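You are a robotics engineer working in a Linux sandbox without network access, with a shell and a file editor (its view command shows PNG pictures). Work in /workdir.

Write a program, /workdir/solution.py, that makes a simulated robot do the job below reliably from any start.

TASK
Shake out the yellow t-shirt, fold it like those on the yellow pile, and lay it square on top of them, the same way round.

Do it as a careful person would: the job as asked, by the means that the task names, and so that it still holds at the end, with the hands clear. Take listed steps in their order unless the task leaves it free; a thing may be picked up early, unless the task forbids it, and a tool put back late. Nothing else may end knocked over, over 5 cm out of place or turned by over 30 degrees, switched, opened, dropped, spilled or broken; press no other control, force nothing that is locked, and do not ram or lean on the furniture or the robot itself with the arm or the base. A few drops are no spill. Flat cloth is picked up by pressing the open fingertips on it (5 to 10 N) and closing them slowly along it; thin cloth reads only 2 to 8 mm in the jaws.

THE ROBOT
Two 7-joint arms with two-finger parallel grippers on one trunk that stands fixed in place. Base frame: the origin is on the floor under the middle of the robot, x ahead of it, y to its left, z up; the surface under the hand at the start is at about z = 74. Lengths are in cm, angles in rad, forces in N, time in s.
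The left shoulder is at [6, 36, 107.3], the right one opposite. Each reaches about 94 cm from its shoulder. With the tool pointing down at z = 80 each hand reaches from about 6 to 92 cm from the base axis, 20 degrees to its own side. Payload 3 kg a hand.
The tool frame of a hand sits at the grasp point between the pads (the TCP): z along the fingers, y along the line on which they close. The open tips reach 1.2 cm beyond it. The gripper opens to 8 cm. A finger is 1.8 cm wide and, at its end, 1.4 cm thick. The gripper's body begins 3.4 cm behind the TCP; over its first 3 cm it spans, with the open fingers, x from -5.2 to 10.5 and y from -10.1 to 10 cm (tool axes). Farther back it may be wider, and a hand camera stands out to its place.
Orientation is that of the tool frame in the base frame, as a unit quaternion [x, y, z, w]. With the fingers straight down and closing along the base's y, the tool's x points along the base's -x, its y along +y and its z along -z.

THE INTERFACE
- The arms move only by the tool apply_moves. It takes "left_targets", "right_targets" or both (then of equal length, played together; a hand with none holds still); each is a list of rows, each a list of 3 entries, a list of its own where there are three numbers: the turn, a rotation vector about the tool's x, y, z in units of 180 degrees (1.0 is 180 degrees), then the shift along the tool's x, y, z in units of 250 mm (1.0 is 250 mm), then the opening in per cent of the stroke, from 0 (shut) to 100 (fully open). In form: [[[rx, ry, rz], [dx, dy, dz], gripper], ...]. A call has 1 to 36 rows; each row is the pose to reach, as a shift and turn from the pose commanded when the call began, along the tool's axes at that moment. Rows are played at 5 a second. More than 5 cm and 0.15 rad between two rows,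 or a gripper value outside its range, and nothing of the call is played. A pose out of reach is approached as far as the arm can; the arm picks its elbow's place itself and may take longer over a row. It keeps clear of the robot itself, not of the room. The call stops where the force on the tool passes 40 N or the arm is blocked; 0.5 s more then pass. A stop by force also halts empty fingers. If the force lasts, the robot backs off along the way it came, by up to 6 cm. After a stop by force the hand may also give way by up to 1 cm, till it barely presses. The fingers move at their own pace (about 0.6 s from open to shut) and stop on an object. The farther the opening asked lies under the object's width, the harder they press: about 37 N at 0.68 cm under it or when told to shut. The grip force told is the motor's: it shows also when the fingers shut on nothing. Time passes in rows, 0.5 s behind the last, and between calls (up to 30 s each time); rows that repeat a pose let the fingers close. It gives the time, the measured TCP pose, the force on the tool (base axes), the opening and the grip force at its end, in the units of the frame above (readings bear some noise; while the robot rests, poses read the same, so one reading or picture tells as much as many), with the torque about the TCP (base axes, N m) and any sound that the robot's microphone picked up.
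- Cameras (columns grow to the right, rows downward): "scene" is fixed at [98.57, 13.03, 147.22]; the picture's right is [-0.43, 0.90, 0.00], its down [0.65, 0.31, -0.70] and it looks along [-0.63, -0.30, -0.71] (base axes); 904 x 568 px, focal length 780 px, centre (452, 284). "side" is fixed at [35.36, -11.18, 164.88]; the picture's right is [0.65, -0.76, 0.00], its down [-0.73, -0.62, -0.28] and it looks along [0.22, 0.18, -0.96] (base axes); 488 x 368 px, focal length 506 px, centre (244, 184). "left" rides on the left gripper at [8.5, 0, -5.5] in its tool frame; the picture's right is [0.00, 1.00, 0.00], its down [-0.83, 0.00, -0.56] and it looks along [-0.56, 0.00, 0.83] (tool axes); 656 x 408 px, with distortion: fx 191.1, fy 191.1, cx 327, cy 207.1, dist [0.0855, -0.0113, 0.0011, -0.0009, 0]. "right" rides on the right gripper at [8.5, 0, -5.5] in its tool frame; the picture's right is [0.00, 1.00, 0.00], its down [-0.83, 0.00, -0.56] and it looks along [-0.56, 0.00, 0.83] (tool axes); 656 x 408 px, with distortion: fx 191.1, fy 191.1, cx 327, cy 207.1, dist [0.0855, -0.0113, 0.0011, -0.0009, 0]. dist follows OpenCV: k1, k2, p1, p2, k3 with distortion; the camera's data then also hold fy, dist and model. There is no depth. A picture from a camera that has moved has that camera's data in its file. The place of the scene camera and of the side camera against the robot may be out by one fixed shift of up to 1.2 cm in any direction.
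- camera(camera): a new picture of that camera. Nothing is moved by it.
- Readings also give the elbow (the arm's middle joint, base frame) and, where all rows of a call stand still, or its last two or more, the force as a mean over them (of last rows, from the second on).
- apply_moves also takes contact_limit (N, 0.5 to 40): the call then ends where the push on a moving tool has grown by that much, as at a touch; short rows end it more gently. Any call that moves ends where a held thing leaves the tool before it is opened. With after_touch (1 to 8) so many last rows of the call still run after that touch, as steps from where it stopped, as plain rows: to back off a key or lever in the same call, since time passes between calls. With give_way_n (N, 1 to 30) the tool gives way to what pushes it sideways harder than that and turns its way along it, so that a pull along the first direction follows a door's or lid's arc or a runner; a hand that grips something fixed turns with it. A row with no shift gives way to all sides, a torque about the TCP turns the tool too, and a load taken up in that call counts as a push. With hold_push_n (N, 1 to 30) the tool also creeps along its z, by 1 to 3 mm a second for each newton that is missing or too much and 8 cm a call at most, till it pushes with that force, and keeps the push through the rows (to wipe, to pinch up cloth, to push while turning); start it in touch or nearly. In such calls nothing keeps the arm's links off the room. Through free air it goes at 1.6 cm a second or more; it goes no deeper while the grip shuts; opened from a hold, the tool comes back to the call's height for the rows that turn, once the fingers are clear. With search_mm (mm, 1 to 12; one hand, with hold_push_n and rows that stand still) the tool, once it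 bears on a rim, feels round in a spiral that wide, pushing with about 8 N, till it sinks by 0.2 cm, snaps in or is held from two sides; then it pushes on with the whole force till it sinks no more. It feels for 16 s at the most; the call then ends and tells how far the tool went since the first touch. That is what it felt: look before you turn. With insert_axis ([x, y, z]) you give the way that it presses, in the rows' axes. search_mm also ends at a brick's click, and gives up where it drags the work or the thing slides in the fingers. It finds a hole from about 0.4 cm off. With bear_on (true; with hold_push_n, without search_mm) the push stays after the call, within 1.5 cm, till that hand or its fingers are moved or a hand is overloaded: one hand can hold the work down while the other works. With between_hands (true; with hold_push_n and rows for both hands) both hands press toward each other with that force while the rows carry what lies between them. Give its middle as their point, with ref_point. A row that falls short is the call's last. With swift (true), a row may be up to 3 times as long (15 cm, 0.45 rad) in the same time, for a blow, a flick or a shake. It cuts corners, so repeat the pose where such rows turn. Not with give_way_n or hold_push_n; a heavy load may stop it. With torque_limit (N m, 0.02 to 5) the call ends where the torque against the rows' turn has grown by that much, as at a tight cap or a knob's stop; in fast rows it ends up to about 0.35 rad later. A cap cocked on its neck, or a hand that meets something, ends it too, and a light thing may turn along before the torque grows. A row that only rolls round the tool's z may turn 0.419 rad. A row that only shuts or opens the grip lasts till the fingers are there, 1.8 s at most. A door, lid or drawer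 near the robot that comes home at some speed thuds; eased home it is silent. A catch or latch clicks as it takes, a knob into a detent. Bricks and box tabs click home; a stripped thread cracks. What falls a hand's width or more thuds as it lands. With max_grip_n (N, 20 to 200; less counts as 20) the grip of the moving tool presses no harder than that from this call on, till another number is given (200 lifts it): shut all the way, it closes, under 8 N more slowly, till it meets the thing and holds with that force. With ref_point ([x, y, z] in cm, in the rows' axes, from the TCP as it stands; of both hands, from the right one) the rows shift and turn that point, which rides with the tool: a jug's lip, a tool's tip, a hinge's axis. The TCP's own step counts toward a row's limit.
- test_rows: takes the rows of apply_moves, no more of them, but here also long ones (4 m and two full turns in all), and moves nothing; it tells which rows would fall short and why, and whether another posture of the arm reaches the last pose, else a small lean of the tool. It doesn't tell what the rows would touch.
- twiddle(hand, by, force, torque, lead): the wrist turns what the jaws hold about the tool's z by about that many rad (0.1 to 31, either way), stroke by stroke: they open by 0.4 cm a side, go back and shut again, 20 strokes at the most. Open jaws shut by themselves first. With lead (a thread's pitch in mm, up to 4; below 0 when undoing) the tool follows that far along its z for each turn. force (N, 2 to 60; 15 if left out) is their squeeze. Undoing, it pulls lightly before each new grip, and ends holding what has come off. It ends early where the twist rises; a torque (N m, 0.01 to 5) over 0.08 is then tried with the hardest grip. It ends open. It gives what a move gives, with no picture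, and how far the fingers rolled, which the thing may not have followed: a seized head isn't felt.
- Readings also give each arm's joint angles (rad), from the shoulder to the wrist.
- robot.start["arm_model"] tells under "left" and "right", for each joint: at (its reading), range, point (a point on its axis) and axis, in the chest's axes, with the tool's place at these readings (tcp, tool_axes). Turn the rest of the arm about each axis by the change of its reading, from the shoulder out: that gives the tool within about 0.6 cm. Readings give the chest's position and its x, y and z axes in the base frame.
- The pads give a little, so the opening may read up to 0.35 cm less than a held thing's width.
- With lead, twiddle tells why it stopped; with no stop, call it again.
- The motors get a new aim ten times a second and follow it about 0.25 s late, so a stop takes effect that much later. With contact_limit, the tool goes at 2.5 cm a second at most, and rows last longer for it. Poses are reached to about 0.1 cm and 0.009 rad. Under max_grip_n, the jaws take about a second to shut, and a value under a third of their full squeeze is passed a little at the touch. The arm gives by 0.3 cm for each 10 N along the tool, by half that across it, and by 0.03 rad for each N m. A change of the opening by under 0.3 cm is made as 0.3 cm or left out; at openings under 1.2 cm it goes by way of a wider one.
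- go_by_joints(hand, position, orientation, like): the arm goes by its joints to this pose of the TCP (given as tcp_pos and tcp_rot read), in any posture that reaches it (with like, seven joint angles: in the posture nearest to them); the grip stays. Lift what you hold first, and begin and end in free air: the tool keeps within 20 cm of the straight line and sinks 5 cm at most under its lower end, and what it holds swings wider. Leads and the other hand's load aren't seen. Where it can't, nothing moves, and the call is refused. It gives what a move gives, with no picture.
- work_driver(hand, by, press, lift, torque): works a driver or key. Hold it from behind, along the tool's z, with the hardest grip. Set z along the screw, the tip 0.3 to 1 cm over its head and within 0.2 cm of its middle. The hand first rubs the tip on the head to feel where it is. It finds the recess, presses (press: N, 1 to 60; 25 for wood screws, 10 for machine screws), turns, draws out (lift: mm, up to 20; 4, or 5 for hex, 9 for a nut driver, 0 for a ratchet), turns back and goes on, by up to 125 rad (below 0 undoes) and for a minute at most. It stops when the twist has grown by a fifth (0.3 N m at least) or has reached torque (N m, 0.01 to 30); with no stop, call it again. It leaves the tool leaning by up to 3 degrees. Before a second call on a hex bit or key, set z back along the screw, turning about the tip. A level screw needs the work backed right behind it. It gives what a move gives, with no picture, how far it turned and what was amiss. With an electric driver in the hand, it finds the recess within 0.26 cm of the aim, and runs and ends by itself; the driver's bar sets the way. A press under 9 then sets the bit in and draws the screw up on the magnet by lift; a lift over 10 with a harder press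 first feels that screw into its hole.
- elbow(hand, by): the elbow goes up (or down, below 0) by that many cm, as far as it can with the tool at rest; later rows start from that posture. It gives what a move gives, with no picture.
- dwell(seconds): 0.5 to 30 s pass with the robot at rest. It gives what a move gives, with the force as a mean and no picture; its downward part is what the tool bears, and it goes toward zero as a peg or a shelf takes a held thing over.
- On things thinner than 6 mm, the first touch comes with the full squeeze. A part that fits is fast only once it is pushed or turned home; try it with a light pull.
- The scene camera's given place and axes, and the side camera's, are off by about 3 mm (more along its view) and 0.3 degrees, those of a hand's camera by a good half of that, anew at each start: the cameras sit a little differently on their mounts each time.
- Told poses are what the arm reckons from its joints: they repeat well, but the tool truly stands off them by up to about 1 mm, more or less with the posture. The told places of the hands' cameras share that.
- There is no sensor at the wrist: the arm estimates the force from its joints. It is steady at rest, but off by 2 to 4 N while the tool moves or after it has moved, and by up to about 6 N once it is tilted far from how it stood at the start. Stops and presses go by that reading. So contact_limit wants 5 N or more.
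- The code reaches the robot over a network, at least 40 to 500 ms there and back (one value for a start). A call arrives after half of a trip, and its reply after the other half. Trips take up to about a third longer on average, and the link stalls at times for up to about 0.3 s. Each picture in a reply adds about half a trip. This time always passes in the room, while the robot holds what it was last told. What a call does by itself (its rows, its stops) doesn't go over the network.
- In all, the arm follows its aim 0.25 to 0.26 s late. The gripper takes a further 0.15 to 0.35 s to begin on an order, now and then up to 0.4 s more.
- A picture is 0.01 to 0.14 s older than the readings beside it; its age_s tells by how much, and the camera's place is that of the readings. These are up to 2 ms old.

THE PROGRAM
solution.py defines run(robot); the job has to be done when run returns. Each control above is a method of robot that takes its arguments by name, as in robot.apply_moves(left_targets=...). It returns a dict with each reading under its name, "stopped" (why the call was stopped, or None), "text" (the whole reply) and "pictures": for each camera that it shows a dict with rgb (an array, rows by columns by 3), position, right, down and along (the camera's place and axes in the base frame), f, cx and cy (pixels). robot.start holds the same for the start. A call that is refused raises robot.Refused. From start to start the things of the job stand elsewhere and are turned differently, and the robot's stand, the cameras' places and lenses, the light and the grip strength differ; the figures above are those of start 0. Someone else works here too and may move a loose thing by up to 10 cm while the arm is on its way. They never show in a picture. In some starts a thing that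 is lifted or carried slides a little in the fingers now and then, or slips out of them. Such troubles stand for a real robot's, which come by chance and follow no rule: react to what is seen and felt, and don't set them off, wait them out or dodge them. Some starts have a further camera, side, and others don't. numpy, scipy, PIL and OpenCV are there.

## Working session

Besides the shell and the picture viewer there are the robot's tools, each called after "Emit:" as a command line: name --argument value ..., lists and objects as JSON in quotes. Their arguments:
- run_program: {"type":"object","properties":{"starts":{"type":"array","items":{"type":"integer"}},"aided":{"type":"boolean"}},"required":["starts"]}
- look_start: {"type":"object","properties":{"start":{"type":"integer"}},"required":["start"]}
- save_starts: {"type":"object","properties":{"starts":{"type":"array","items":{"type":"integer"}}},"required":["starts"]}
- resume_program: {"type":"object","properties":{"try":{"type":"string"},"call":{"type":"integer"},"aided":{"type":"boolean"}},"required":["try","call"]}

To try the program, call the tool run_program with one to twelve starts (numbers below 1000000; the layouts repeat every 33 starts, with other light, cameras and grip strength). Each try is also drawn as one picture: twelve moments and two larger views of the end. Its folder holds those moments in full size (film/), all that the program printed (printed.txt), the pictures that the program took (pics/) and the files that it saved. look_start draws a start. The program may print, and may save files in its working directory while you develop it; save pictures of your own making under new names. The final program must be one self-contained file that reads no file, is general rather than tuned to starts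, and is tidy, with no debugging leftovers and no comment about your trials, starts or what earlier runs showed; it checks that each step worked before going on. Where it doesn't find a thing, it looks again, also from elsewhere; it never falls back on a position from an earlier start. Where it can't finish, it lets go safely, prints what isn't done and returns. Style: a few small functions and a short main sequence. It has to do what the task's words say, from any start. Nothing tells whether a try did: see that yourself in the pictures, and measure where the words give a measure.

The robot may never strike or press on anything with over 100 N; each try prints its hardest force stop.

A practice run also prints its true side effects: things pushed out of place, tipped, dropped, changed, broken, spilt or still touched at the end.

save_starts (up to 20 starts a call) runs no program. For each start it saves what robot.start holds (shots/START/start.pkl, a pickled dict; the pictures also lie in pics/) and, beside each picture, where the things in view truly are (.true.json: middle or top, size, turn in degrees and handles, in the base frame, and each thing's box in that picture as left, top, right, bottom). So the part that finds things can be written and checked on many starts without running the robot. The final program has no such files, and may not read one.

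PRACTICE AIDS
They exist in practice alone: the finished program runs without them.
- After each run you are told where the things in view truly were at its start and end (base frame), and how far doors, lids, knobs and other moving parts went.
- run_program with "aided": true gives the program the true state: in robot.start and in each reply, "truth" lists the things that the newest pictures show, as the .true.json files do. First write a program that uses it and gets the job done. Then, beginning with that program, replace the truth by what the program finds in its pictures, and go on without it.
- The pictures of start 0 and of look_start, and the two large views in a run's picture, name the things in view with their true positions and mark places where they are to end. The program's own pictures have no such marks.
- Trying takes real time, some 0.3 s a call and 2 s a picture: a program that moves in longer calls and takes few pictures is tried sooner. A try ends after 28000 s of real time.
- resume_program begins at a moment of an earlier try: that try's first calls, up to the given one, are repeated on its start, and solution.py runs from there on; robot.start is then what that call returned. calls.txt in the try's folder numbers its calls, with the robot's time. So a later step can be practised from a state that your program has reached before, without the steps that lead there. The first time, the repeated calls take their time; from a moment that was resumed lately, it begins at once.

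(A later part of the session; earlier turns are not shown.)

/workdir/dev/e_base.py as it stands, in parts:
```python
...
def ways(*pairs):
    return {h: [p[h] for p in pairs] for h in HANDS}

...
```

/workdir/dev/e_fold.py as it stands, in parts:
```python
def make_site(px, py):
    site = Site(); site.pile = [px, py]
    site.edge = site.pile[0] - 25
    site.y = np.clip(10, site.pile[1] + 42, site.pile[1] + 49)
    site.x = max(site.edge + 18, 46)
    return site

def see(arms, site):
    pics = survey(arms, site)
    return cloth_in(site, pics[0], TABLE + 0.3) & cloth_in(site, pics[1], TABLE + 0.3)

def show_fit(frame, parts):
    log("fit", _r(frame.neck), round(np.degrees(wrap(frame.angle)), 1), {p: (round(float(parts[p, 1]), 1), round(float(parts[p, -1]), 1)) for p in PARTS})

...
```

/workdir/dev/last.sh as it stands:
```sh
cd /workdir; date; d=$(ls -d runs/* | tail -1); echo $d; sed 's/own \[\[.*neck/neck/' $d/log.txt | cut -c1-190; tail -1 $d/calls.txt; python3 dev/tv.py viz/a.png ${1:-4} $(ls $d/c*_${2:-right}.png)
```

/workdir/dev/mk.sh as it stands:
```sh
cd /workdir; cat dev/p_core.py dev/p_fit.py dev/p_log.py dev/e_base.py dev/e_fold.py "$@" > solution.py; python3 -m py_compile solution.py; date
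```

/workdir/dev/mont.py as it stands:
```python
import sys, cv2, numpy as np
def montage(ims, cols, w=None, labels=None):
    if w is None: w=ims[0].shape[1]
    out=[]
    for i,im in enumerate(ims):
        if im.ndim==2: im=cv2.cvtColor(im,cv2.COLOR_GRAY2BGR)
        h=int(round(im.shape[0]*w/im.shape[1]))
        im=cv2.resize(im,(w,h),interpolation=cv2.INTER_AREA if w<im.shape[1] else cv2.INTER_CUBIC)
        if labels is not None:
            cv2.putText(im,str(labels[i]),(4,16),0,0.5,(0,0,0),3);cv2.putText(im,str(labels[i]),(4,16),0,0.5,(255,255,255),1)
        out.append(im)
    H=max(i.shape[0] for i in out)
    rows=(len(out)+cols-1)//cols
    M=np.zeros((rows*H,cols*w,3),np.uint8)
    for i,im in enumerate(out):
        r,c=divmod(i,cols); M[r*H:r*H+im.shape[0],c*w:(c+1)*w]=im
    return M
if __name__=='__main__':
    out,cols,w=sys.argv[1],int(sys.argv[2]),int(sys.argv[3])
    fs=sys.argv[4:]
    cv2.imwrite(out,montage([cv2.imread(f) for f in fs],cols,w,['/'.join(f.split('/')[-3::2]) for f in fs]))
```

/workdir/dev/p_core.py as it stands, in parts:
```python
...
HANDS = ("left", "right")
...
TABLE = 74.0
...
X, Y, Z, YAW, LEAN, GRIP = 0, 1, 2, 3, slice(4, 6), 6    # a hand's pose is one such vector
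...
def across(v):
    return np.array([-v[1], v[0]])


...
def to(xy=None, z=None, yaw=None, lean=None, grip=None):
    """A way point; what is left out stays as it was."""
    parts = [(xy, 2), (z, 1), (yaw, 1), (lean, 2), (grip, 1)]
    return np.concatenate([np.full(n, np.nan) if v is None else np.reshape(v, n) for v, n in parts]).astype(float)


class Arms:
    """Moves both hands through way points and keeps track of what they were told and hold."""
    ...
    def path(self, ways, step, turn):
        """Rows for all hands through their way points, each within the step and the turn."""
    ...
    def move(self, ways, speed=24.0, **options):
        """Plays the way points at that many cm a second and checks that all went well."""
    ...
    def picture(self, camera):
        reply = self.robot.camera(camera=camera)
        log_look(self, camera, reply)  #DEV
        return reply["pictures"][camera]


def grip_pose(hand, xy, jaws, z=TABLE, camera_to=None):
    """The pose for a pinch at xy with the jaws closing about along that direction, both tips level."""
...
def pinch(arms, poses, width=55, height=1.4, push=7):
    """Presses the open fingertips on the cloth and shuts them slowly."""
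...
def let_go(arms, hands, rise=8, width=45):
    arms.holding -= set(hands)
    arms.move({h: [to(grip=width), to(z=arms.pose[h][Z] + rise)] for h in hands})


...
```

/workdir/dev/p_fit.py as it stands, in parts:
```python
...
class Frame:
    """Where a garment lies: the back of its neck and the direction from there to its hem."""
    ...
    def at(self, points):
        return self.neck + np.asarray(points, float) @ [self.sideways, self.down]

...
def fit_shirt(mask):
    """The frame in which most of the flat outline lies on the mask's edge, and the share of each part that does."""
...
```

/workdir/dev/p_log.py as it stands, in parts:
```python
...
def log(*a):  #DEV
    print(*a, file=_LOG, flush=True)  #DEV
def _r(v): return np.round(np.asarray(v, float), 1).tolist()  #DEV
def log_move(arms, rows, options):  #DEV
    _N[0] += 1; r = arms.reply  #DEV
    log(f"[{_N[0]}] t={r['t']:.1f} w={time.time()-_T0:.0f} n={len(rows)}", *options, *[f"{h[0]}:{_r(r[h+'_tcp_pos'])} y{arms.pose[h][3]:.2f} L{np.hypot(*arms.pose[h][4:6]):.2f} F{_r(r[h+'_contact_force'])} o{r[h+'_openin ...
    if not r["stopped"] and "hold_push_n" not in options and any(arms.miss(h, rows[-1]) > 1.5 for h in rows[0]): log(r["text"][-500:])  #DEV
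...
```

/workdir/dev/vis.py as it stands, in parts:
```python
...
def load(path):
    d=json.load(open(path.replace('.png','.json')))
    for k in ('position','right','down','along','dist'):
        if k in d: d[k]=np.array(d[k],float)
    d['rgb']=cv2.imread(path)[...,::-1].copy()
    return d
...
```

View /workdir/start0/pics/000_scene.png

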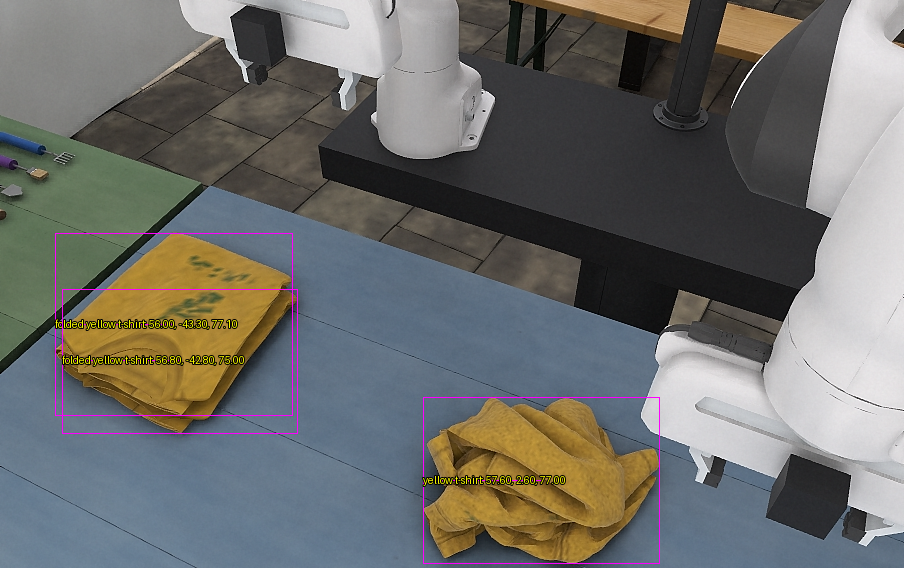

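```bash
cd /workdir; ls runs/008_start0 runs/006_start0; cat runs/008_start0/log.txt | cut -c1-260; cat runs/006_start0/log.txt | cut -c1-230; python3 -c "
import pickle
s=pickle.load(open('shots/0/start.pkl','rb'))
print(s.keys())
import pprint; pprint.pprint(s['arm_model'],width=200)
"; cat shots/0/pics/*scene.true.json | head -c 3000
```

```text
runs/006_start0:
c002_left.json
c002_left.png
c003_right.json
c003_right.png
c010_right.json
c010_right.png
c018_left.json
c018_left.png
c023_side.json
c023_side.png
c024_left.json
c024_left.png
c025_right.json
c025_right.png
c028_right.json
c028_right.png
c033_scene.json
c033_scene.png
c035_scene.json
c035_scene.png
c039_left.json
c039_left.png
c040_right.json
c040_right.png
calls.txt
film
film.png
log.txt
pics
printed.txt
solution.py

runs/008_start0:
c004_left.json
c004_left.png
c005_right.json
c005_right.png
c014_left.json
c014_left.png
c015_right.json
c015_right.png
calls.txt
film
film.png
log.txt
pics
printed.txt
solution.py
[1] t=66.6 w=19 n=2 l:[36.9, 30.4, 77.0] y-1.61 L0.10 F[0.2, -0.8, 1.5] o0.4 r:[37.0, -19.1, 77.0] y0.00 L0.01 F[1.6, -0.8, 3.1] o0.32 
[2] t=68.4 w=28 n=3 l:[36.9, 30.4, 85.0] y-1.61 L0.12 F[0.1, -0.6, 0.5] o3.6 r:[36.9, -19.1, 85.0] y0.00 L0.01 F[1.2, -0.8, 0.8] o3.62 
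[3] t=70.2 w=31 n=4 swift l:[55.1, 23.6, 116.0] y0.00 L0.20 F[0.8, 1.4, 0.5] o7.97 r:[54.7, -12.4, 116.1] y0.00 L0.20 F[0.9, -2.3, 0.5] o7.99 
[4] look left own [[52.3, 0.9, 74.2], [34.6, -20.5, 74.2], [68.4, -3.8, 74.4], [36.2, 31.9, 74.9]] neck [56.6, 22.0, 74.2] open 0.65 top 77.7{}
[5] look right own [[52.3, 0.9, 74.2], [34.6, -20.5, 74.2], [68.4, -3.8, 74.4], [36.2, 31.9, 74.9]] neck [56.6, 22.0, 74.2] open 0.65 top 77.7{}
fit [56.0, 22.0] -134.8 {'collar': (1.0, 1.0), 'shoulder': (1.0, 0.5), 'sleeve': (1.0, 0.3), 'cuff': (1.0, 0.0), 'armpit': (0.8, 0.0), 'side': (0.8, 0.0), 'hem': (0.1, 0.0)}
[6] t=74.2 w=37 n=4 swift l:[39.7, 26.9, 84.2] y-0.78 L0.00 F[0.6, 0.8, 1.4] o4.37 r:[63.3, 7.9, 84.2] y-0.78 L0.00 F[0.7, -0.8, -0.9] o4.39 
[7] t=75.8 w=42 n=3 l:[39.7, 26.9, 76.6] y-0.78 L0.00 F[1.3, 0.5, 3.6] o4.37 r:[63.3, 7.9, 76.7] y-0.78 L0.00 F[0.2, -0.2, 1.3] o4.39 
[8] t=80.3 w=66 n=11 hold_push_n l:[39.7, 26.8, 75.6] y-0.78 L0.01 F[1.2, -0.1, 7.2] o0.31 r:[63.3, 7.9, 75.4] y-0.78 L0.01 F[1.3, -0.8, 6.5] o0.34 
[9] t=84.1 w=92 n=13 l:[60.8, 20.6, 123.5] y-1.68 L0.00 F[0.0, 0.1, 0.7] o0.31 r:[61.0, -9.5, 123.4] y-1.68 L0.00 F[2.4, 0.7, 0.3] o0.32 
[10] t=87.7 w=113 n=8 swift l:[60.9, 20.6, 121.5] y-1.68 L0.00 F[0.2, -1.5, 1.3] o0.31 r:[61.0, -9.3, 121.3] y-1.68 L0.00 F[2.0, 0.1, -0.5] o0.32 
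[11] t=94.7 w=159 n=30 l:[38.3, 20.8, 75.7] y-1.68 L0.00 F[1.5, -0.3, 2.3] o0.31 r:[38.3, -9.4, 75.7] y-1.68 L0.00 F[2.6, -0.6, 3.8] o0.32 
[12] t=96.9 w=171 n=3 l:[38.3, 20.8, 83.7] y-1.68 L0.00 F[0.7, -1.2, 1.7] o3.6 r:[38.3, -9.3, 83.7] y-1.68 L0.00 F[2.1, -0.8, 1.0] o3.62 
[13] t=99.2 w=174 n=5 swift l:[54.9, 23.7, 115.8] y0.00 L0.20 F[1.8, -0.2, 1.0] o7.97 r:[55.1, -12.4, 115.6] y0.00 L0.20 F[1.2, -1.7, -1.2] o7.99 
[14] look left own [[73.4, 25.8, 74.2], [77.7, -7.0, 75.1], [46.6, -17.4, 74.3], [39.5, 27.2, 75.6]] neck [44.3, 4.5, 74.6] open 0.8 top 77.6{}
[15] look right own [[73.4, 25.8, 74.2], [77.7, -7.0, 75.1], [46.6, -17.4, 74.3], [39.5, 27.2, 75.6]] neck [44.3, 4.5, 74.6] open 0.8 top 77.6{}
fit [29.9, 2.8] 8.1 {'collar': (0.0, 0.0), 'shoulder': (0.0, 0.0), 'sleeve': (0.0, 0.0), 'cuff': (0.6, 0.0), 'armpit': (0.8, 0.3), 'side': (1.0, 0.1), 'hem': (1.0, 0.9)}
[16] t=103.9 w=180 n=5 swift l:[37.6, 19.1, 83.9] y-1.43 L0.00 F[1.4, 1.1, 3.0] o4.37 r:[39.5, -11.0, 83.9] y1.71 L0.00 F[0.8, -0.4, 0.1] o4.39 
[17] t=105.5 w=183 n=3 l:[37.6, 19.2, 76.3] y-1.43 L0.00 F[-0.7, 0.8, 1.9] o4.37 r:[39.4, -11.0, 76.3] y1.71 L0.00 F[-0.3, -0.5, 1.2] o4.39 
[18] t=110.3 w=207 n=11 hold_push_n l:[37.7, 19.2, 75.6] y-1.43 L0.01 F[0.6, -1.4, 7.6] o0.32 r:[39.5, -11.0, 75.4] y1.71 L0.00 F[0.8, -0.8, 6.6] o0.31 
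[19] t=114.1 w=227 n=13 l:[61.1, 20.9, 123.5] y-1.49 L0.00 F[0.2, 0.2, 0.3] o0.32 r:[60.9, -9.2, 123.5] y1.65 L0.00 F[1.6, -1.6, 0.8] o0.31 
[20] t=117.7 w=244 n=8 swift l:[61.1, 20.9, 121.4] y-1.49 L0.00 F[1.8, 0.2, 1.0] o0.32 r:[60.9, -9.4, 121.5] y1.65 L0.00 F[0.4, -0.5, 0.8] o0.31 
[21] t=120.1 w=255 n=30 l:[69.4, 21.0, 122.2] y-1.49 L0.00 F[2.5, -0.1, 1.1] o0.32 MISS 55.6 r:[68.6, -9.3, 122.2] y1.65 L0.00 F[1.9, -0.7, 0.7] o0.31 MISS 55.2 
r_force: 36.8
right_joint angles: [2.859, -0.915, -1.607, 0.977, -0.988, 1.892, -0.873]
right_elbow: [32.51, -35.1, 126.29]
right hand out of reach, approached as far as the arm can: row 2 (row 2: joint 1 at its end (1 is at the shoulder); short by 0.7 cm and 0.0 rad)
left joints allow a turn about the tool's z of: [2.618, -3.316]
right joints allow a turn about the tool's z of: [2.967, -2.793]
chest position: [-0.01, -0.01, 107.29]
chest axes: [[1.0, 0.0, 0.0], [0.0, 1.0, 0.0], [0.0, 0.0, 1.0]]
SETBACK the left hand fell short
[1] t=1.3 w=1 n=2 swift l:[55.0, 23.7, 116.0] y0.00 L0.20 F[0.3, 0.5, 3.8] o7.99 r:[55.0, -12.3, 116.0] y0.00 L0.20 F[2.9, 1.1, 0.2] o7.99 
[2] look left own [[50.0, 5.3, 74.2], [56.3, -0.1, 74.5], [55.8, -5.8, 74.1], [52.8, 11.9, 74.1]] neck [67.3, -0.6, 74.9] open 0.18 top 82.8{}
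[3] look right own [[50.0, 5.3, 74.2], [56.3, -0.1, 74.5], [55.8, -5.8, 74.1], [52.8, 11.9, 74.1]] neck [67.3, -0.6, 74.9] open 0.18 top 82.8{}
[4] t=4.8 w=6 n=4 swift l:[51.6, 11.9, 84.2] y-0.70 L0.00 F[-0.3, 0.6, 0.5] o4.36 
[5] t=6.3 w=9 n=3 l:[51.7, 11.9, 76.6] y-0.70 L0.00 F[-0.2, 0.6, 2.5] o4.36 
[6] t=10.9 w=57 n=11 hold_push_n l:[51.7, 11.9, 75.4] y-0.70 L0.01 F[0.8, -0.3, 7.3] o0.47 
[7] t=13.6 w=119 n=8 r:[41.9, -48.1, 112.0] y0.00 L0.00 F[1.4, 0.2, 0.3] o7.99 l:[51.7, 12.0, 93.7] y-0.70 L0.01 F[0.9, -0.1, 2.1] o0.45 
[8] t=20.3 w=255 n=28 l:[48.9, 33.8, 93.7] y0.00 L0.00 F[0.3, 0.0, 0.9] o0.43 
[9] t=22.9 w=293 n=4 swift r:[45.1, -12.4, 108.0] y0.00 L0.20 F[2.3, -1.3, 0.1] o7.99 
[10] look right own [[47.2, 25.1, 74.1], [50.8, -3.0, 74.2], [48.7, 4.7, 74.1], [49.9, 33.9, 91.5]] neck [52.2, 28.2, 74.4] open 0.27 top 95.2{}
tail [50.66150074 -1.00195899] [ 0.04424963 -0.99902051] length 44.74171185181315
[11] t=26.3 w=335 n=4 swift r:[50.7, -1.0, 84.3] y1.62 L0.00 F[1.4, -0.8, 0.7] o4.43 
[12] t=28.0 w=354 n=3 r:[50.7, -1.1, 76.6] y1.62 L0.00 F[1.2, -1.5, 0.8] o4.43 
[13] t=32.9 w=404 n=11 hold_push_n r:[50.8, -1.0, 75.4] y1.61 L0.01 F[1.0, -1.7, 6.9] o0.34 
[14] t=35.0 w=427 n=3 l:[48.9, 33.8, 101.7] y0.00 L0.00 F[0.5, -1.2, 2.2] o3.64 
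[15] t=37.0 w=449 n=5 l:[41.9, 53.8, 111.7] y0.00 L0.00 F[0.5, -0.7, 1.4] o3.64 r:[50.8, -1.0, 93.6] y1.61 L0.01 F[2.0, -0.7, -1.4] o0.34 
[16] t=45.4 w=534 n=33 r:[49.0, -22.2, 93.8] y0.00 L0.00 F[0.8, -0.6, 0.3] o0.32 
[17] t=47.2 w=555 n=4 swift l:[44.9, 23.8, 107.7] y0.00 L0.20 F[1.2, -0.2, -0.7] o7.99 
[18] look left own [[43.2, -9.3, 74.2], [47.3, -21.8, 93.1], [50.5, -3.9, 74.1], [56.8, 20.8, 74.3]] neck [42.8, 12.0, 75.0] open 0.31 top 94.3{}
tail [55.66220338 19.75192799] [0.04389831 0.999036  ] length 52.57639723693125
[19] t=50.0 w=586 n=4 swift l:[55.6, 19.9, 83.9] y-1.61 L0.00 F[0.8, 0.8, 1.6] o4.39 
[20] t=51.7 w=602 n=3 l:[55.5, 19.8, 76.3] y-1.61 L0.00 F[0.1, 0.3, 1.8] o4.39 
[21] t=55.5 w=642 n=11 hold_push_n l:[55.6, 19.8, 75.5] y-1.61 L0.00 F[1.4, -0.9, 7.7] o0.4 
[22] t=62.0 w=710 n=26 l:[36.9, 30.5, 81.9] y-1.61 L0.10 F[0.1, -0.7, -0.3] o0.4 r:[36.9, -19.0, 81.8] y0.00 L0.00 F[1.3, -0.7, -0.3] o0.32 
[23] look side own [[52.3, 0.9, 74.2], [35.3, -18.8, 81.2], [68.4, -3.8, 74.4], [36.8, 31.8, 80.9]] neck [56.5, 22.0, 74.2] open 0.61 top 82.7{}
[24] look left own [[52.3, 0.9, 74.2], [35.3, -18.8, 81.2], [68.4, -3.8, 74.4], [36.9, 31.8, 80.9]] neck [56.5, 22.0, 74.2] open 0.61 top 82.7{}
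[25] look right own [[52.3, 0.9, 74.2], [35.3, -18.8, 81.2], [68.4, -3.8, 74.4], [36.9, 31.8, 80.9]] neck [56.5, 22.0, 74.2] open 0.61 top 82.7{}
[26] t=66.4 w=754 n=3 r:[37.0, -19.0, 89.8] y0.00 L0.00 F[2.5, -0.4, 1.4] o3.62 
[27] t=68.4 w=771 n=4 swift r:[51.1, -4.2, 115.6] y0.00 L0.20 F[1.3, -1.4, 1.2] o7.99 
[28] look right own [[52.3, 0.9, 74.2], [34.3, -20.8, 74.1], [68.4, -3.8, 74.4], [36.8, 31.8, 80.9]] neck [56.5, 22.0, 74.2] open 0.63 top 82.7{}
third right [66.04518536 -3.45424332] [ 0.85240732 -0.52287834]
[29] t=71.1 w=798 n=4 swift r:[66.0, -3.4, 84.1] y-0.55 L0.00 F[1.4, -0.2, 2.7] o4.39 
[30] t=72.9 w=814 n=3 r:[66.0, -3.5, 76.2] y-0.55 L0.00 F[2.7, -1.6, 0.8] o4.39 
[31] t=78.1 w=858 n=11 hold_push_n r:[66.0, -3.4, 75.4] y-0.55 L0.01 F[1.7, -0.9, 6.6] o0.34 
[32] t=84.1 w=919 n=25 l:[61.1, 29.5, 127.9] y0.00 L0.00 F[-0.9, -2.9, -0.1] o0.4 r:[61.1, -18.4, 127.7] y0.00 L0.00 F[2.8, 2.8, -0.1] o0.36 
[33] look scene own [[62.7, 22.7, 94.2], [57.1, -9.8, 93.2], [63.6, -18.2, 127.0], [59.5, 29.5, 126.8]] neck [61.8, 6.9, 119.2] open 0.12 top 128.6{}
[34] t=88.7 w=962 n=8 swift l:[61.1, 29.5, 125.8] y0.00 L0.00 F[0.4, -2.6, 0.7] o0.4 r:[61.1, -18.4, 125.7] y0.00 L0.00 F[1.7, 3.3, 0.0] o0.36 
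[35] look scene own [[61.8, 22.7, 92.3], [57.1, -9.8, 91.3], [63.7, -18.3, 125.1], [59.5, 29.5, 124.8]] neck [61.5, 6.8, 117.3] open 0.13 top 126.6{}
[36] t=95.0 w=1018 n=22 l:[43.0, 29.6, 76.5] y0.00 L0.00 F[-0.9, -2.7, 3.3] o0.38 r:[43.0, -18.2, 76.3] y0.00 L0.00 F[3.3, 1.8, 1.3] o0.36 
[37] t=97.0 w=1031 n=3 l:[43.0, 29.7, 84.4] y0.00 L0.00 F[0.3, -1.2, 1.2] o3.58 r:[42.9, -18.3, 84.2] y0.00 L0.00 F[2.9, -1.5, 0.6] o3.56 
[38] t=99.0 w=1036 n=4 swift l:[55.2, 23.6, 115.8] y0.00 L0.20 F[1.2, -0.5, 0.8] o7.99 r:[55.1, -12.4, 115.7] y0.00 L0.20 F[2.2, -0.5, 1.3] o7.99 
[39] look left own [[74.3, 22.0, 74.4], [74.2, -11.9, 74.2], [42.3, -20.8, 75.3], [45.4, 29.7, 74.7]] neck [50.2, 6.2, 74.6] open 0.72 top 77.6{}
[40] look right own [[74.3, 22.0, 74.4], [74.2, -11.9, 74.2], [42.3, -20.8, 75.3], [45.4, 29.7, 74.7]] neck [50.2, 6.2, 74.6] open 0.72 top 77.6{}
dict_keys(['stopped', 'text', 't', 'left_tcp_pos', 'left_tcp_rot', 'left_contact_force', 'left_moment', 'left_opening', 'left_finger_force', 'left_joint angles', 'left_elbow', 'right_tcp_pos', 'right_tcp_rot', 'right_contact_force', 'right_moment', 'right_opening', 'right_finger_force', 'right_joint angles', 'right_elbow', 'chest position', 'chest axes', 'pictures', 'arm_model'])
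{'left': {'at': [0.14416, 0.27332, 0.09739, 1.88391, -0.03176, 0.98594, 0.25639],
          'axis': [[0.0, 0.0, -1.0], [0.1437, 0.9896, 0.0], [-0.2672, 0.0388, -0.9629], [0.2357, 0.9715, -0.0263], [-0.8067, 0.2106, 0.5522], [0.2528, 0.9675, 0.0003], [0.0001, -0.0003, 1.0]],
          'point': [[6.0, 36.0, 0.0], [6.0, 36.0, 0.0], [14.44, 34.77, 30.43], [22.15, 32.84, 28.21], [57.6, 23.86, 13.88], [57.6, 23.86, 13.88], [66.11, 21.64, 3.18]],
          'range': [[-2.86234, 2.86234], [-1.72788, 1.72788], [-2.86234, 2.86234], [0.10472, 3.03687], [-2.86234, 2.86234], [-0.57596, 3.12414], [-3.64774, 2.07694]],
          'slides': [False, False, False, False, False, False, False],
          'tcp': [66.11, 21.64, -6.82],
          'tool_axes': [[-1.0, -0.0008, 0.0001], [-0.0008, 1.0, 0.0003], [-0.0001, 0.0003, -1.0]]},
 'right': {'at': [0.09931, -0.34558, 0.12113, 2.38325, 0.04625, 1.10427, 0.19199],
           'axis': [[0.0, 0.0, 1.0], [-0.0992, 0.9951, 0.0], [-0.337, -0.0336, 0.9409], [-0.2117, 0.9765, -0.0409], [0.8756, 0.1709, -0.4518], [-0.1914, 0.9815, 0.0003], [-0.0023, -0.0002, -1.0]],
           'point': [[6.0, -36.0, 0.0], [6.0, -36.0, 0.0], [-4.65, -37.06, 29.73], [2.92, -35.3, 32.51], [40.12, -27.66, 22.51], [40.12, -27.66, 22.51], [48.74, -25.98, 11.79]],
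           'range': [[-2.86234, 2.86234], [-1.72788, 1.72788], [-2.86234, 2.86234], [0.10472, 3.03687], [-2.86234, 2.86234], [-0.57596, 3.12414], [-3.64774, 2.07694]],
           'slides': [False, False, False, False, False, False, False],
           'tcp': [48.71, -25.98, 1.79],
           'tool_axes': [[-1.0, -0.0006, 0.0023], [-0.0006, 1.0, -0.0002], [-0.0023, -0.0002, -1.0]]}}
{"time_s": 0.0, "things": [{"name": "yellow t-shirt", "centre": [57.6, 2.6, 77.0], "corners": [[49.0, 12.8, 75.5], [55.8, -7.8, 75.3], [68.6, -1.8, 74.6], [58.4, 12.7, 74.9]], "top_z": 82.8, "own_corners": [[50.0, 5.3, 74.2], [56.3, -0.1, 74.5], [55.8, -5.8, 74.1], [52.8, 11.9, 74.1]], "lies_open": 0.18, "neck": [67.3, -0.6, 74.9], "box": [423, 397, 659, 563]}, {"name": "folded yellow t-shirt", "centre": [56.0, -43.3, 77.1], "size": [21.5, 24.4, 2.1], "yaw": -89.0, "tilt": 0, "foot_top_z": [76.1, 78.1], "box": [55, 233, 292, 415]}, {"name": "folded yellow t-shirt", "centre": [56.8, -42.8, 75.0], "size": [21.5, 24.4, 2.1], "yaw": -91.0, "tilt": 0, "foot_top_z": [73.8, 76.2], "box": [62, 289, 297, 433]}, {"name": "eaves frame", "centre": [63.0, 54.0, 74.5], "size": [18.8, 12.2, 1.0], "yaw": -90.0, "tilt": 0, "foot_top_z": [74.0, 75.0]}, {"name": "potted nerve plant", "centre": [39.0, 46.5, 77.3], "size": [3.8, 3.8, 6.7], "yaw": -90.0, "tilt": 0, "foot_top_z": [74.0, 80.7]}, {"name": "glasshouse roof", "centre": [49.0, 54.0, 77.3], "size": [14.4, 7.8, 6.7], "yaw": -90.0, "tilt": 0, "foot_top_z": [74.0, 80.7]}]}
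```

```bash
cd /workdir; BOX=32,38,0.13 python3 dev/tv.py viz/a.png 2 runs/008_start0/c005_right.png runs/008_start0/c015_right.png runs/006_start0/c040_right.png runs/006_start1/c040_right.png; cat runs/008_start0/printed.txt | tail -30
```

```text
SETBACK the left hand fell short
```

View /workdir/viz/a.png

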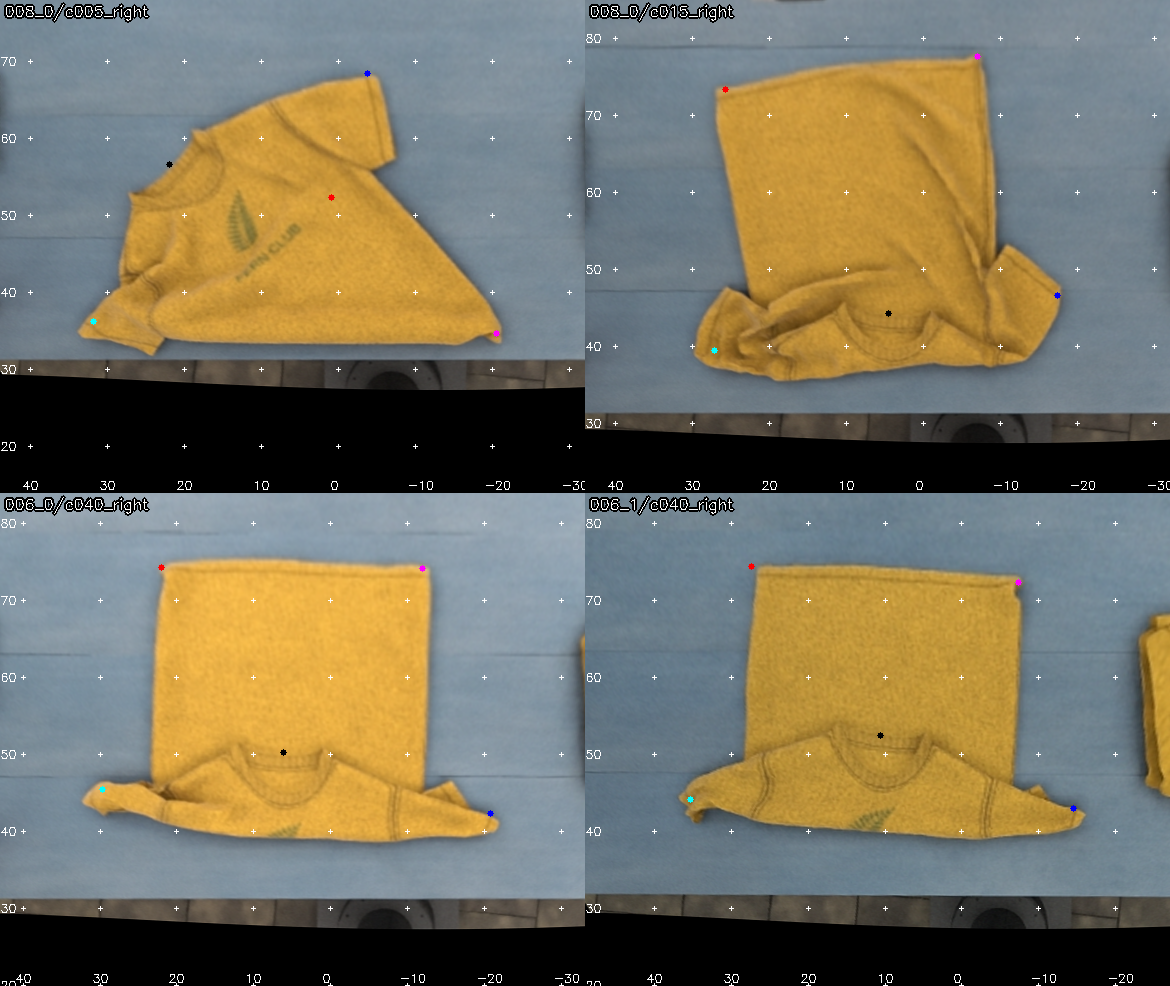

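```bash
cd /workdir; python3 - <<'E'
import re
s=open('dev/p_log.py').read()
s=s.replace("""o{r[h+'_opening']}" +""","""o{r[h+'_opening']} q{_r(r[h+'_joint angles'])[0:7:2]}" +""")
open('dev/p_log.py','w').write(s)
E
cat > dev/e5.py <<'E'
HELD = {"left": np.array([-25.2, 10.9]), "right": np.array([-16.2, 44.9])}
LINE = 10.4

def fold_over(arms, frame, held, line=LINE):
    way = {h: [] for h in held}
    for h, p in held.items():
        side = np.sign(p[0]); r = abs(p[0]) - line
        for a in np.radians([25, 55, 90, 125, 155, 180]):
            way[h].append(to(frame.at((side * (line + r * np.cos(a)), p[1])), TABLE + 1.7 + 0.75 * r * np.sin(a) + 0.6 * a / np.pi))
    arms.move(way, speed=15)
    let_go(arms, list(held), width=35)

def run(robot):
    arms = Arms(robot)
    site = make_site(56, -43.3)
    try:
        arms.move({"left": [to(z=TABLE + 3)]})
        let_go(arms, ["left"])
        pinch(arms, {"left": grip_pose("left", np.array([66.0, -3.45]), across(np.array([0.85, -0.52])))})
        frame = Frame((55, 27), -np.pi / 2)
        far = frame.neck[0] + 27.3 + 5
        def hang(x, dz):
            return {h: to((x, frame.at(p)[1]), TABLE + 27.3 - p[0] + dz, 0.0, (0, 0)) for h, p in HELD.items()}
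        arms.move(ways({"left": to((62, 8), TABLE + 22), "right": to((50, -20), TABLE + 20)}, hang(62, 8)))
        arms.move(ways(*[hang(62, 8 + dz) for dz in (10, 10, -2, -2) * 2]), speed=65)
        arms.picture("scene"); arms.picture("side")
        arms.move(ways(hang(far, 4), hang(far, 4), hang(far, 4), hang(far, 0), {h: to(frame.at(p), TABLE + 2.5, lean=(0, 0)) for h, p in HELD.items()}))
        arms.picture("side")
        fold_over(arms, frame, HELD)
        mask = see(arms, site); frame, parts = fit_shirt(mask); show_fit(frame, parts)
    except Setback as e:
        log("SETBACK", e); print("SETBACK", e)
E
sh dev/mk.sh dev/e5.py
```

```text
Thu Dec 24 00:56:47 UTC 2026
```

Emit:
resume_program --try "006_start0" --call 25 --aided true

```text
start 0: the program ran to its end; ended at 106 s after 16 calls; force stops 0; side effects: none; picture: runs/009_start0/film.png
truly, at the start (base frame, cm): yellow t-shirt middle [57.6, 2.6, 77.0], its own corners (two of the hem, then the upper outer ends) [[50.0, 5.3, 74.2], [56.3, -0.1, 74.5], [55.8, -5.8, 74.1], [52.8, 11.9, 74.1]], the middle of its top edge [67.3, -0.6, 74.9], 18% lying open; folded yellow t-shirt middle [56.0, -43.3, 77.1], turned -89.0 degrees; folded yellow t-shirt middle [56.8, -42.8, 75.0], turned -91.0 degrees; eaves frame middle [63.0, 54.0, 74.5], turned -90.0 degrees; potted nerve plant middle [39.0, 46.5, 77.3], turned -90.0 degrees; glasshouse roof middle [49.0, 54.0, 77.3], turned -90.0 degrees
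truly, at the end (base frame, cm): yellow t-shirt middle [54.8, 4.0, 74.9], its own corners (two of the hem, then the upper outer ends) [[66.4, -15.8, 74.2], [51.3, -20.3, 74.3], [62.1, 16.1, 75.0], [74.2, 12.2, 75.1]], the middle of its top edge [50.0, 24.0, 74.2], 55% lying open
```

```bash
cd /workdir; BOX=32,38,0.13 sh dev/last.sh 2; d=runs/009_start0; python3 dev/tv.py viz/b.png 1 $(ls $d/c*_side.png | tail -1); python3 dev/mont.py viz/c.png 2 600 viz/a.png viz/b.png $d/c*_scene.png $(ls $d/c*_side.png | head -1)
```

```text
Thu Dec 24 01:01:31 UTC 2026
runs/009_start0
[1] t=65.8 w=14 n=2 l:[36.9, 30.4, 77.0] y-1.61 L0.10 F[-1.1, 0.1, 2.3] o0.4 q[0.1, 0.1, -0.1, -1.3] 
[2] t=67.9 w=25 n=3 l:[36.9, 30.4, 85.0] y-1.61 L0.12 F[0.9, -0.5, 1.5] o3.6 q[0.0, 0.2, 0.1, -1.5] 
[3] t=70.8 w=39 n=5 swift l:[66.1, -3.3, 84.0] y-0.55 L0.00 F[-0.1, 1.4, -0.3] o4.39 q[0.5, 0.1, -0.1, 0.1] 
[4] t=73.2 w=52 n=3 l:[66.0, -3.4, 76.4] y-0.55 L0.00 F[0.8, -0.8, 0.9] o4.39 q[0.5, 0.1, -0.1, 0.1] 
[5] t=77.6 w=72 n=11 hold_push_n l:[66.2, -3.4, 75.5] y-0.55 L0.00 F[-1.9, -0.3, 5.7] o0.36 q[0.5, 0.1, -0.1, 0.1] 
[6] t=81.5 w=94 n=14 l:[62.1, 16.0, 134.2] y0.00 L0.00 F[0.2, -2.6, -0.6] o0.36 q[0.3, 0.0, -0.0, 0.3] r:[61.8, -17.9, 125.6] y0.00 L0.00 F[0.4, 1.6, 2.6] o0.32 q[0.2, 0.1, -0.0, 0.3] 
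[7] t=85.4 w=111 n=8 swift l:[62.1, 16.0, 132.3] y0.00 L0.00 F[-0.5, -2.7, -0.6] o0.36 q[0.3, 0.1, -0.0, 0.3] r:[61.8, -17.8, 123.6] y0.00 L0.00 F[2.6, 1.6, 0.5] o0.32 q[0.2, 0.1, -0.0, 0.3]
[8] look scene neck [59.7, 22.4, 107.0] open 0.15 top 132.5{}
[9] look side neck [59.2, 22.5, 107.1] open 0.15 top 132.5{}
[10] t=94.4 w=156 n=31 l:[29.7, 16.1, 76.5] y0.00 L0.04 F[0.8, -2.7, 0.7] o0.36 q[0.6, 0.0, -0.3, 0.9] r:[38.8, -17.9, 76.6] y0.00 L0.00 F[1.0, 1.7, 1.0] o0.32 q[0.4, 0.0, -0.2, 0.7] 
[11] look side neck [50.0, 23.9, 74.2] open 0.78 top 77.6{}
[12] t=99.5 w=184 n=16 l:[59.3, 16.1, 76.2] y0.00 L0.04 F[1.8, 0.7, 1.2] o0.36 q[0.3, 0.0, -0.1, 0.4] r:[50.4, -18.0, 76.4] y0.00 L0.00 F[1.3, -0.3, 0.9] o0.32 q[0.3, 0.1, -0.2, 0.5] 
[13] t=101.5 w=195 n=3 l:[59.3, 16.2, 84.1] y0.00 L0.04 F[-1.3, 1.4, 1.3] o2.75 q[0.3, 0.0, -0.1, 0.4] r:[50.4, -18.0, 84.3] y0.00 L0.00 F[2.2, -0.8, 0.0] o2.83 q[0.2, 0.1, -0.1, 0.5] 
[14] t=104.0 w=197 n=4 swift l:[55.0, 23.5, 115.7] y0.00 L0.20 F[-0.5, 1.1, 2.7] o7.96 q[0.2, 0.0, 0.0, 0.2] r:[54.9, -12.4, 116.1] y0.00 L0.20 F[0.7, -0.9, 0.2] o7.99 q[0.2, 0.2, 0.1, 0.4] 
[15] look left neck [50.0, 24.0, 74.2] open 0.55 top 77.9{}
[16] look right neck [50.0, 24.0, 74.2] open 0.55 top 77.9{}
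fit [89.9, 3.7] -176.3 {'collar': (0.0, 0.0), 'shoulder': (0.0, 0.0), 'sleeve': (0.0, 0.0), 'cuff': (0.0, 0.0), 'armpit': (0.0, 0.0), 'side': (0.6, 0.2), 'hem': (0.9, 1.0)}
41 105.2 s camera
```

View /workdir/viz/c.png

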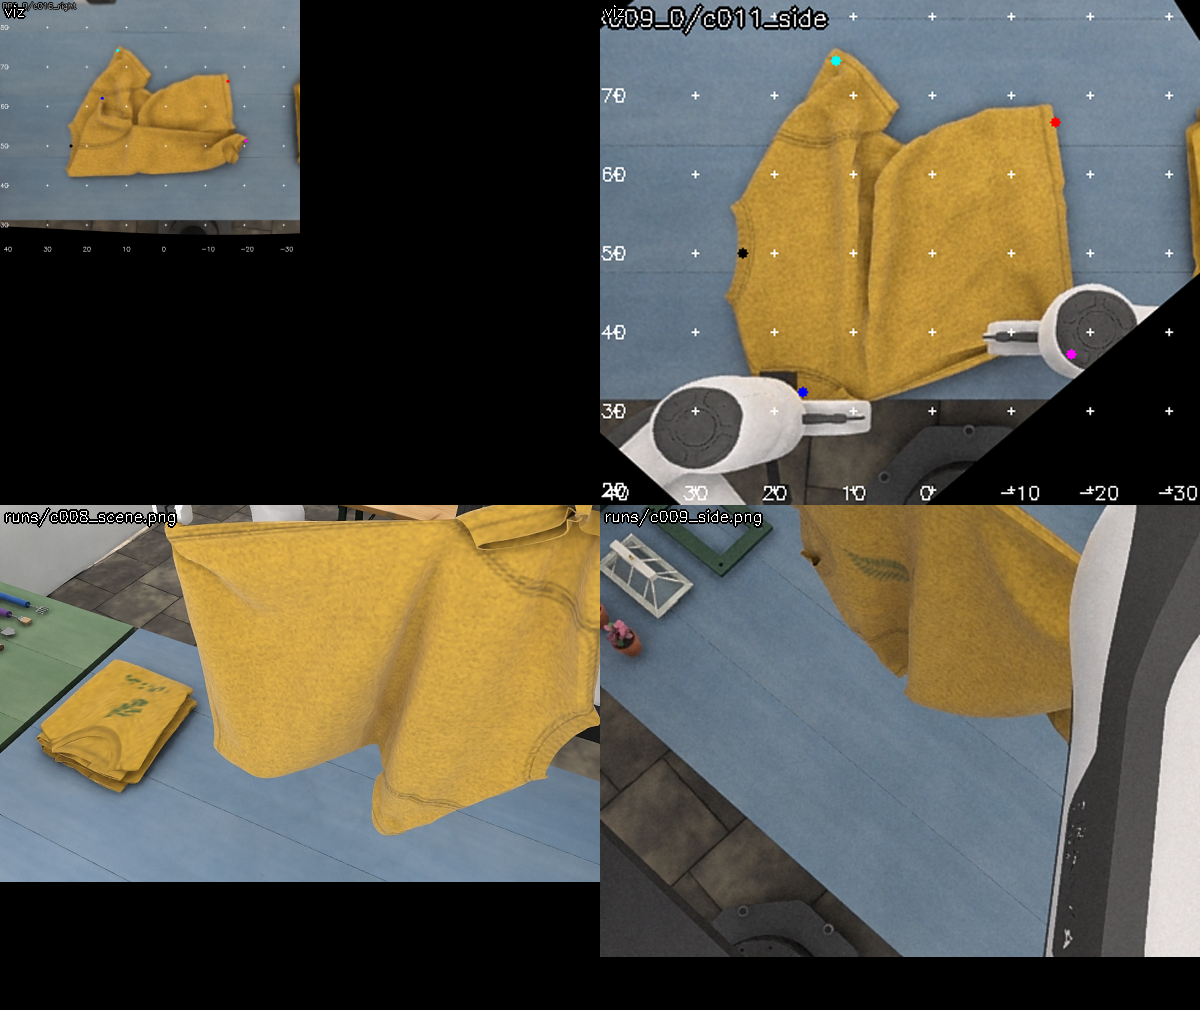

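```bash
cd /workdir; cat > dev/e6.py <<'E'
def run(robot):
    arms = Arms(robot)
    site = make_site(56, -43.3)
    try:
        arms.move({"left": [to(z=TABLE + 3)]})
        let_go(arms, ["left"])
        was = Frame((56.0, 22.0), np.radians(-134.8))
        pinch(arms, {"left": grip_pose("left", was.at((10.6, 3.0)), was.sideways)})
        HELD = {"left": np.array([-10.6, 3.0]), "right": np.array([-16.2, 45.3])}
        frame = Frame((50, 27), -np.pi / 2)
        far = frame.neck[0] + 27.3 + 7
        yaws = {"left": arms.pose["left"][YAW] + np.radians(45), "right": 0.0}
        def hang(x, dz):
            return {h: to((x, frame.at(p)[1]), TABLE + 27.3 - p[0] + dz, yaws[h], (0, 0)) for h, p in HELD.items()}
        arms.move(ways({"left": to((62, 14), TABLE + 22), "right": to((50, -20), TABLE + 20)}, hang(62, 8)))
        arms.move(ways(*[hang(62, 8 + dz) for dz in (10, 10, -2, -2) * 2]), speed=65)
        arms.picture("scene")
        arms.move(ways(hang(far, 4), hang(far, 4), hang(far, 4), hang(far, 0), {h: to(frame.at(p), TABLE + 2.5, lean=(0, 0)) for h, p in HELD.items()}))
        arms.picture("side")
        arms.move({"right": [to(frame.at((-14, 45.3)), TABLE + 5), to(frame.at((-8, 45.3)), TABLE + 5), to(frame.at((-4.5, 45.3)), TABLE + 2.3)]}, speed=12)
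        let_go(arms, HANDS, width=35)
        mask = see(arms, site); frame, parts = fit_shirt(mask); show_fit(frame, parts)
    except Setback as e:
        log("SETBACK", e); print("SETBACK", e)
E
sh dev/mk.sh dev/e6.py
cat > dev/show.py <<'E'
"""show.py [run] : all pictures of the last run; hand/side cameras as top views, scene as is"""
import sys,glob,os,subprocess,cv2
sys.path.insert(0,'/workdir/dev')
from mont import montage
d=sorted(glob.glob('/workdir/runs/*'))[-1] if len(sys.argv)<2 or sys.argv[1]=='-' else glob.glob('/workdir/runs/'+sys.argv[1]+'*')[0]
cols=int(sys.argv[2]) if len(sys.argv)>2 else 3
skip=os.environ.get('SKIP','left').split(',')
raw=os.environ.get('RAW','scene').split(',')
ims=[];labs=[]
for f in sorted(glob.glob(d+'/c*.png')):
    cam=f[:-4].split('_')[-1]
    if cam in skip: continue
    if cam in raw: ims.append(cv2.imread(f))
    else:
        subprocess.run(['python3','/workdir/dev/tv.py','/tmp/t.png','1',f],env={'BOX':'30,36,0.13',**os.environ}); ims.append(cv2.imread('/tmp/t.png'))
    labs.append('' if cam not in raw else os.path.basename(f))
cv2.imwrite('/workdir/viz/a.png',montage(ims,min(cols,len(ims)),int(os.environ.get('W',520)),labs))
E
cat > dev/last.sh <<'E'
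cd /workdir; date; d=$(ls -d runs/* | tail -1); echo $d; sed 's/own \[\[.*neck/neck/' $d/log.txt | cut -c1-200 | grep -E "${G:-.}"; tail -1 $d/calls.txt; python3 dev/show.py - ${1:-3}
E
```

```text
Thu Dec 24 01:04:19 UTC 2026
```

Emit:
resume_program --try "006_start0" --call 25 --aided true

```text
start 0: the program ran to its end; ended at 106 s after 15 calls; force stops 0; side effects: none; picture: runs/010_start0/film.png
truly, at the start (base frame, cm): yellow t-shirt middle [57.6, 2.6, 77.0], its own corners (two of the hem, then the upper outer ends) [[50.0, 5.3, 74.2], [56.3, -0.1, 74.5], [55.8, -5.8, 74.1], [52.8, 11.9, 74.1]], the middle of its top edge [67.3, -0.6, 74.9], 18% lying open; folded yellow t-shirt middle [56.0, -43.3, 77.1], turned -89.0 degrees; folded yellow t-shirt middle [56.8, -42.8, 75.0], turned -91.0 degrees; eaves frame middle [63.0, 54.0, 74.5], turned -90.0 degrees; potted nerve plant middle [39.0, 46.5, 77.3], turned -90.0 degrees; glasshouse roof middle [49.0, 54.0, 77.3], turned -90.0 degrees
truly, at the end (base frame, cm): yellow t-shirt middle [50.6, 4.5, 74.6], its own corners (two of the hem, then the upper outer ends) [[64.9, -18.7, 74.2], [47.6, -20.2, 74.9], [51.4, 12.1, 74.7], [70.7, 18.2, 75.2]], the middle of its top edge [45.4, 26.3, 74.2], 69% lying open
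```

```bash
cd /workdir; sh dev/last.sh
```

```text
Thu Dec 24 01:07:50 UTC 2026
runs/010_start0
[1] t=65.8 w=13 n=2 l:[36.9, 30.4, 77.0] y-1.61 L0.10 F[-1.1, 0.1, 2.3] o0.4 q[0.1, 0.1, -0.1, -1.3] 
[2] t=67.9 w=22 n=3 l:[36.9, 30.4, 85.0] y-1.61 L0.12 F[0.9, -0.5, 1.5] o3.6 q[0.0, 0.2, 0.1, -1.5] 
[3] t=70.3 w=32 n=6 swift l:[61.5, 12.4, 84.1] y0.79 L0.00 F[1.9, 2.1, 0.6] o4.3 q[0.5, -0.1, 0.1, 1.1] 
[4] t=71.8 w=40 n=3 l:[61.4, 12.4, 76.5] y0.79 L0.00 F[0.1, 0.6, 2.4] o4.3 q[0.5, -0.1, 0.1, 1.1] 
[5] t=76.6 w=61 n=11 hold_push_n l:[61.5, 12.4, 75.5] y0.79 L0.01 F[1.0, 0.9, 6.1] o0.34 q[0.5, -0.1, 0.1, 1.1] 
[6] t=80.2 w=77 n=13 l:[62.1, 24.2, 119.6] y1.58 L0.00 F[0.9, -0.8, 0.3] o0.34 q[0.5, -0.3, 0.0, 1.8] r:[61.9, -18.3, 125.6] y0.00 L0.00 F[2.3, 0.6, 0.4] o0.32 q[0.2, 0.1, -0.0, 0.3] 
[7] t=84.0 w=91 n=8 swift l:[62.1, 24.2, 117.7] y1.58 L0.00 F[0.7, -1.5, 1.6] o0.34 q[0.4, -0.2, 0.0, 1.8] r:[61.8, -18.3, 123.6] y0.00 L0.00 F[2.8, 2.2, 0.1] o0.32 q[0.2, 0.1, -0.0, 0.3] 
[8] look scene neck [62.4, 27.0, 108.2] open 0.14 top 124.2{}
[9] t=91.4 w=122 n=26 l:[39.3, 24.1, 76.3] y1.58 L0.00 F[1.5, -1.4, 1.7] o0.34 q[0.4, -0.0, 0.3, 1.7] r:[33.8, -18.4, 76.5] y0.00 L0.00 F[2.5, 0.5, 1.9] o0.32 q[0.5, -0.0, -0.3, 0.8] 
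[10] look side neck [46.3, 27.7, 74.2] open 0.74 top 77.1{}
[11] t=94.5 w=139 n=7 r:[45.6, -18.3, 76.4] y0.00 L0.00 F[0.4, 0.6, 2.1] o0.32 q[0.3, 0.1, -0.2, 0.6] 
[12] t=101.7 w=164 n=3 l:[39.4, 24.1, 84.3] y1.58 L0.00 F[0.5, -2.3, -0.5] o2.84 q[0.7, -0.3, -0.0, 1.9] r:[45.5, -18.4, 84.3] y0.00 L0.00 F[2.3, -1.5, 2.8] o2.83 q[0.2, 0.2, -0.1, 0.5] 
[13] t=103.6 w=166 n=4 swift l:[55.0, 23.9, 115.8] y0.00 L0.20 F[-1.7, 0.2, 1.6] o7.96 q[0.7, -0.5, 0.0, 0.2] r:[54.8, -12.3, 116.1] y0.00 L0.20 F[0.4, -0.7, 1.0] o7.99 q[0.2, 0.2, 0.1, 0.4] 
[14] look left neck [45.4, 26.3, 74.2] open 0.69 top 77.0{}
[15] look right neck [45.4, 26.3, 74.2] open 0.69 top 77.0{}
fit [44.0, 26.2] -83.9 {'collar': (1.0, 1.0), 'shoulder': (1.0, 0.2), 'sleeve': (0.8, 0.0), 'cuff': (0.9, 0.0), 'armpit': (0.7, 0.0), 'side': (1.0, 0.0), 'hem': (1.0, 0.4)}
40 104.9 s camera
```

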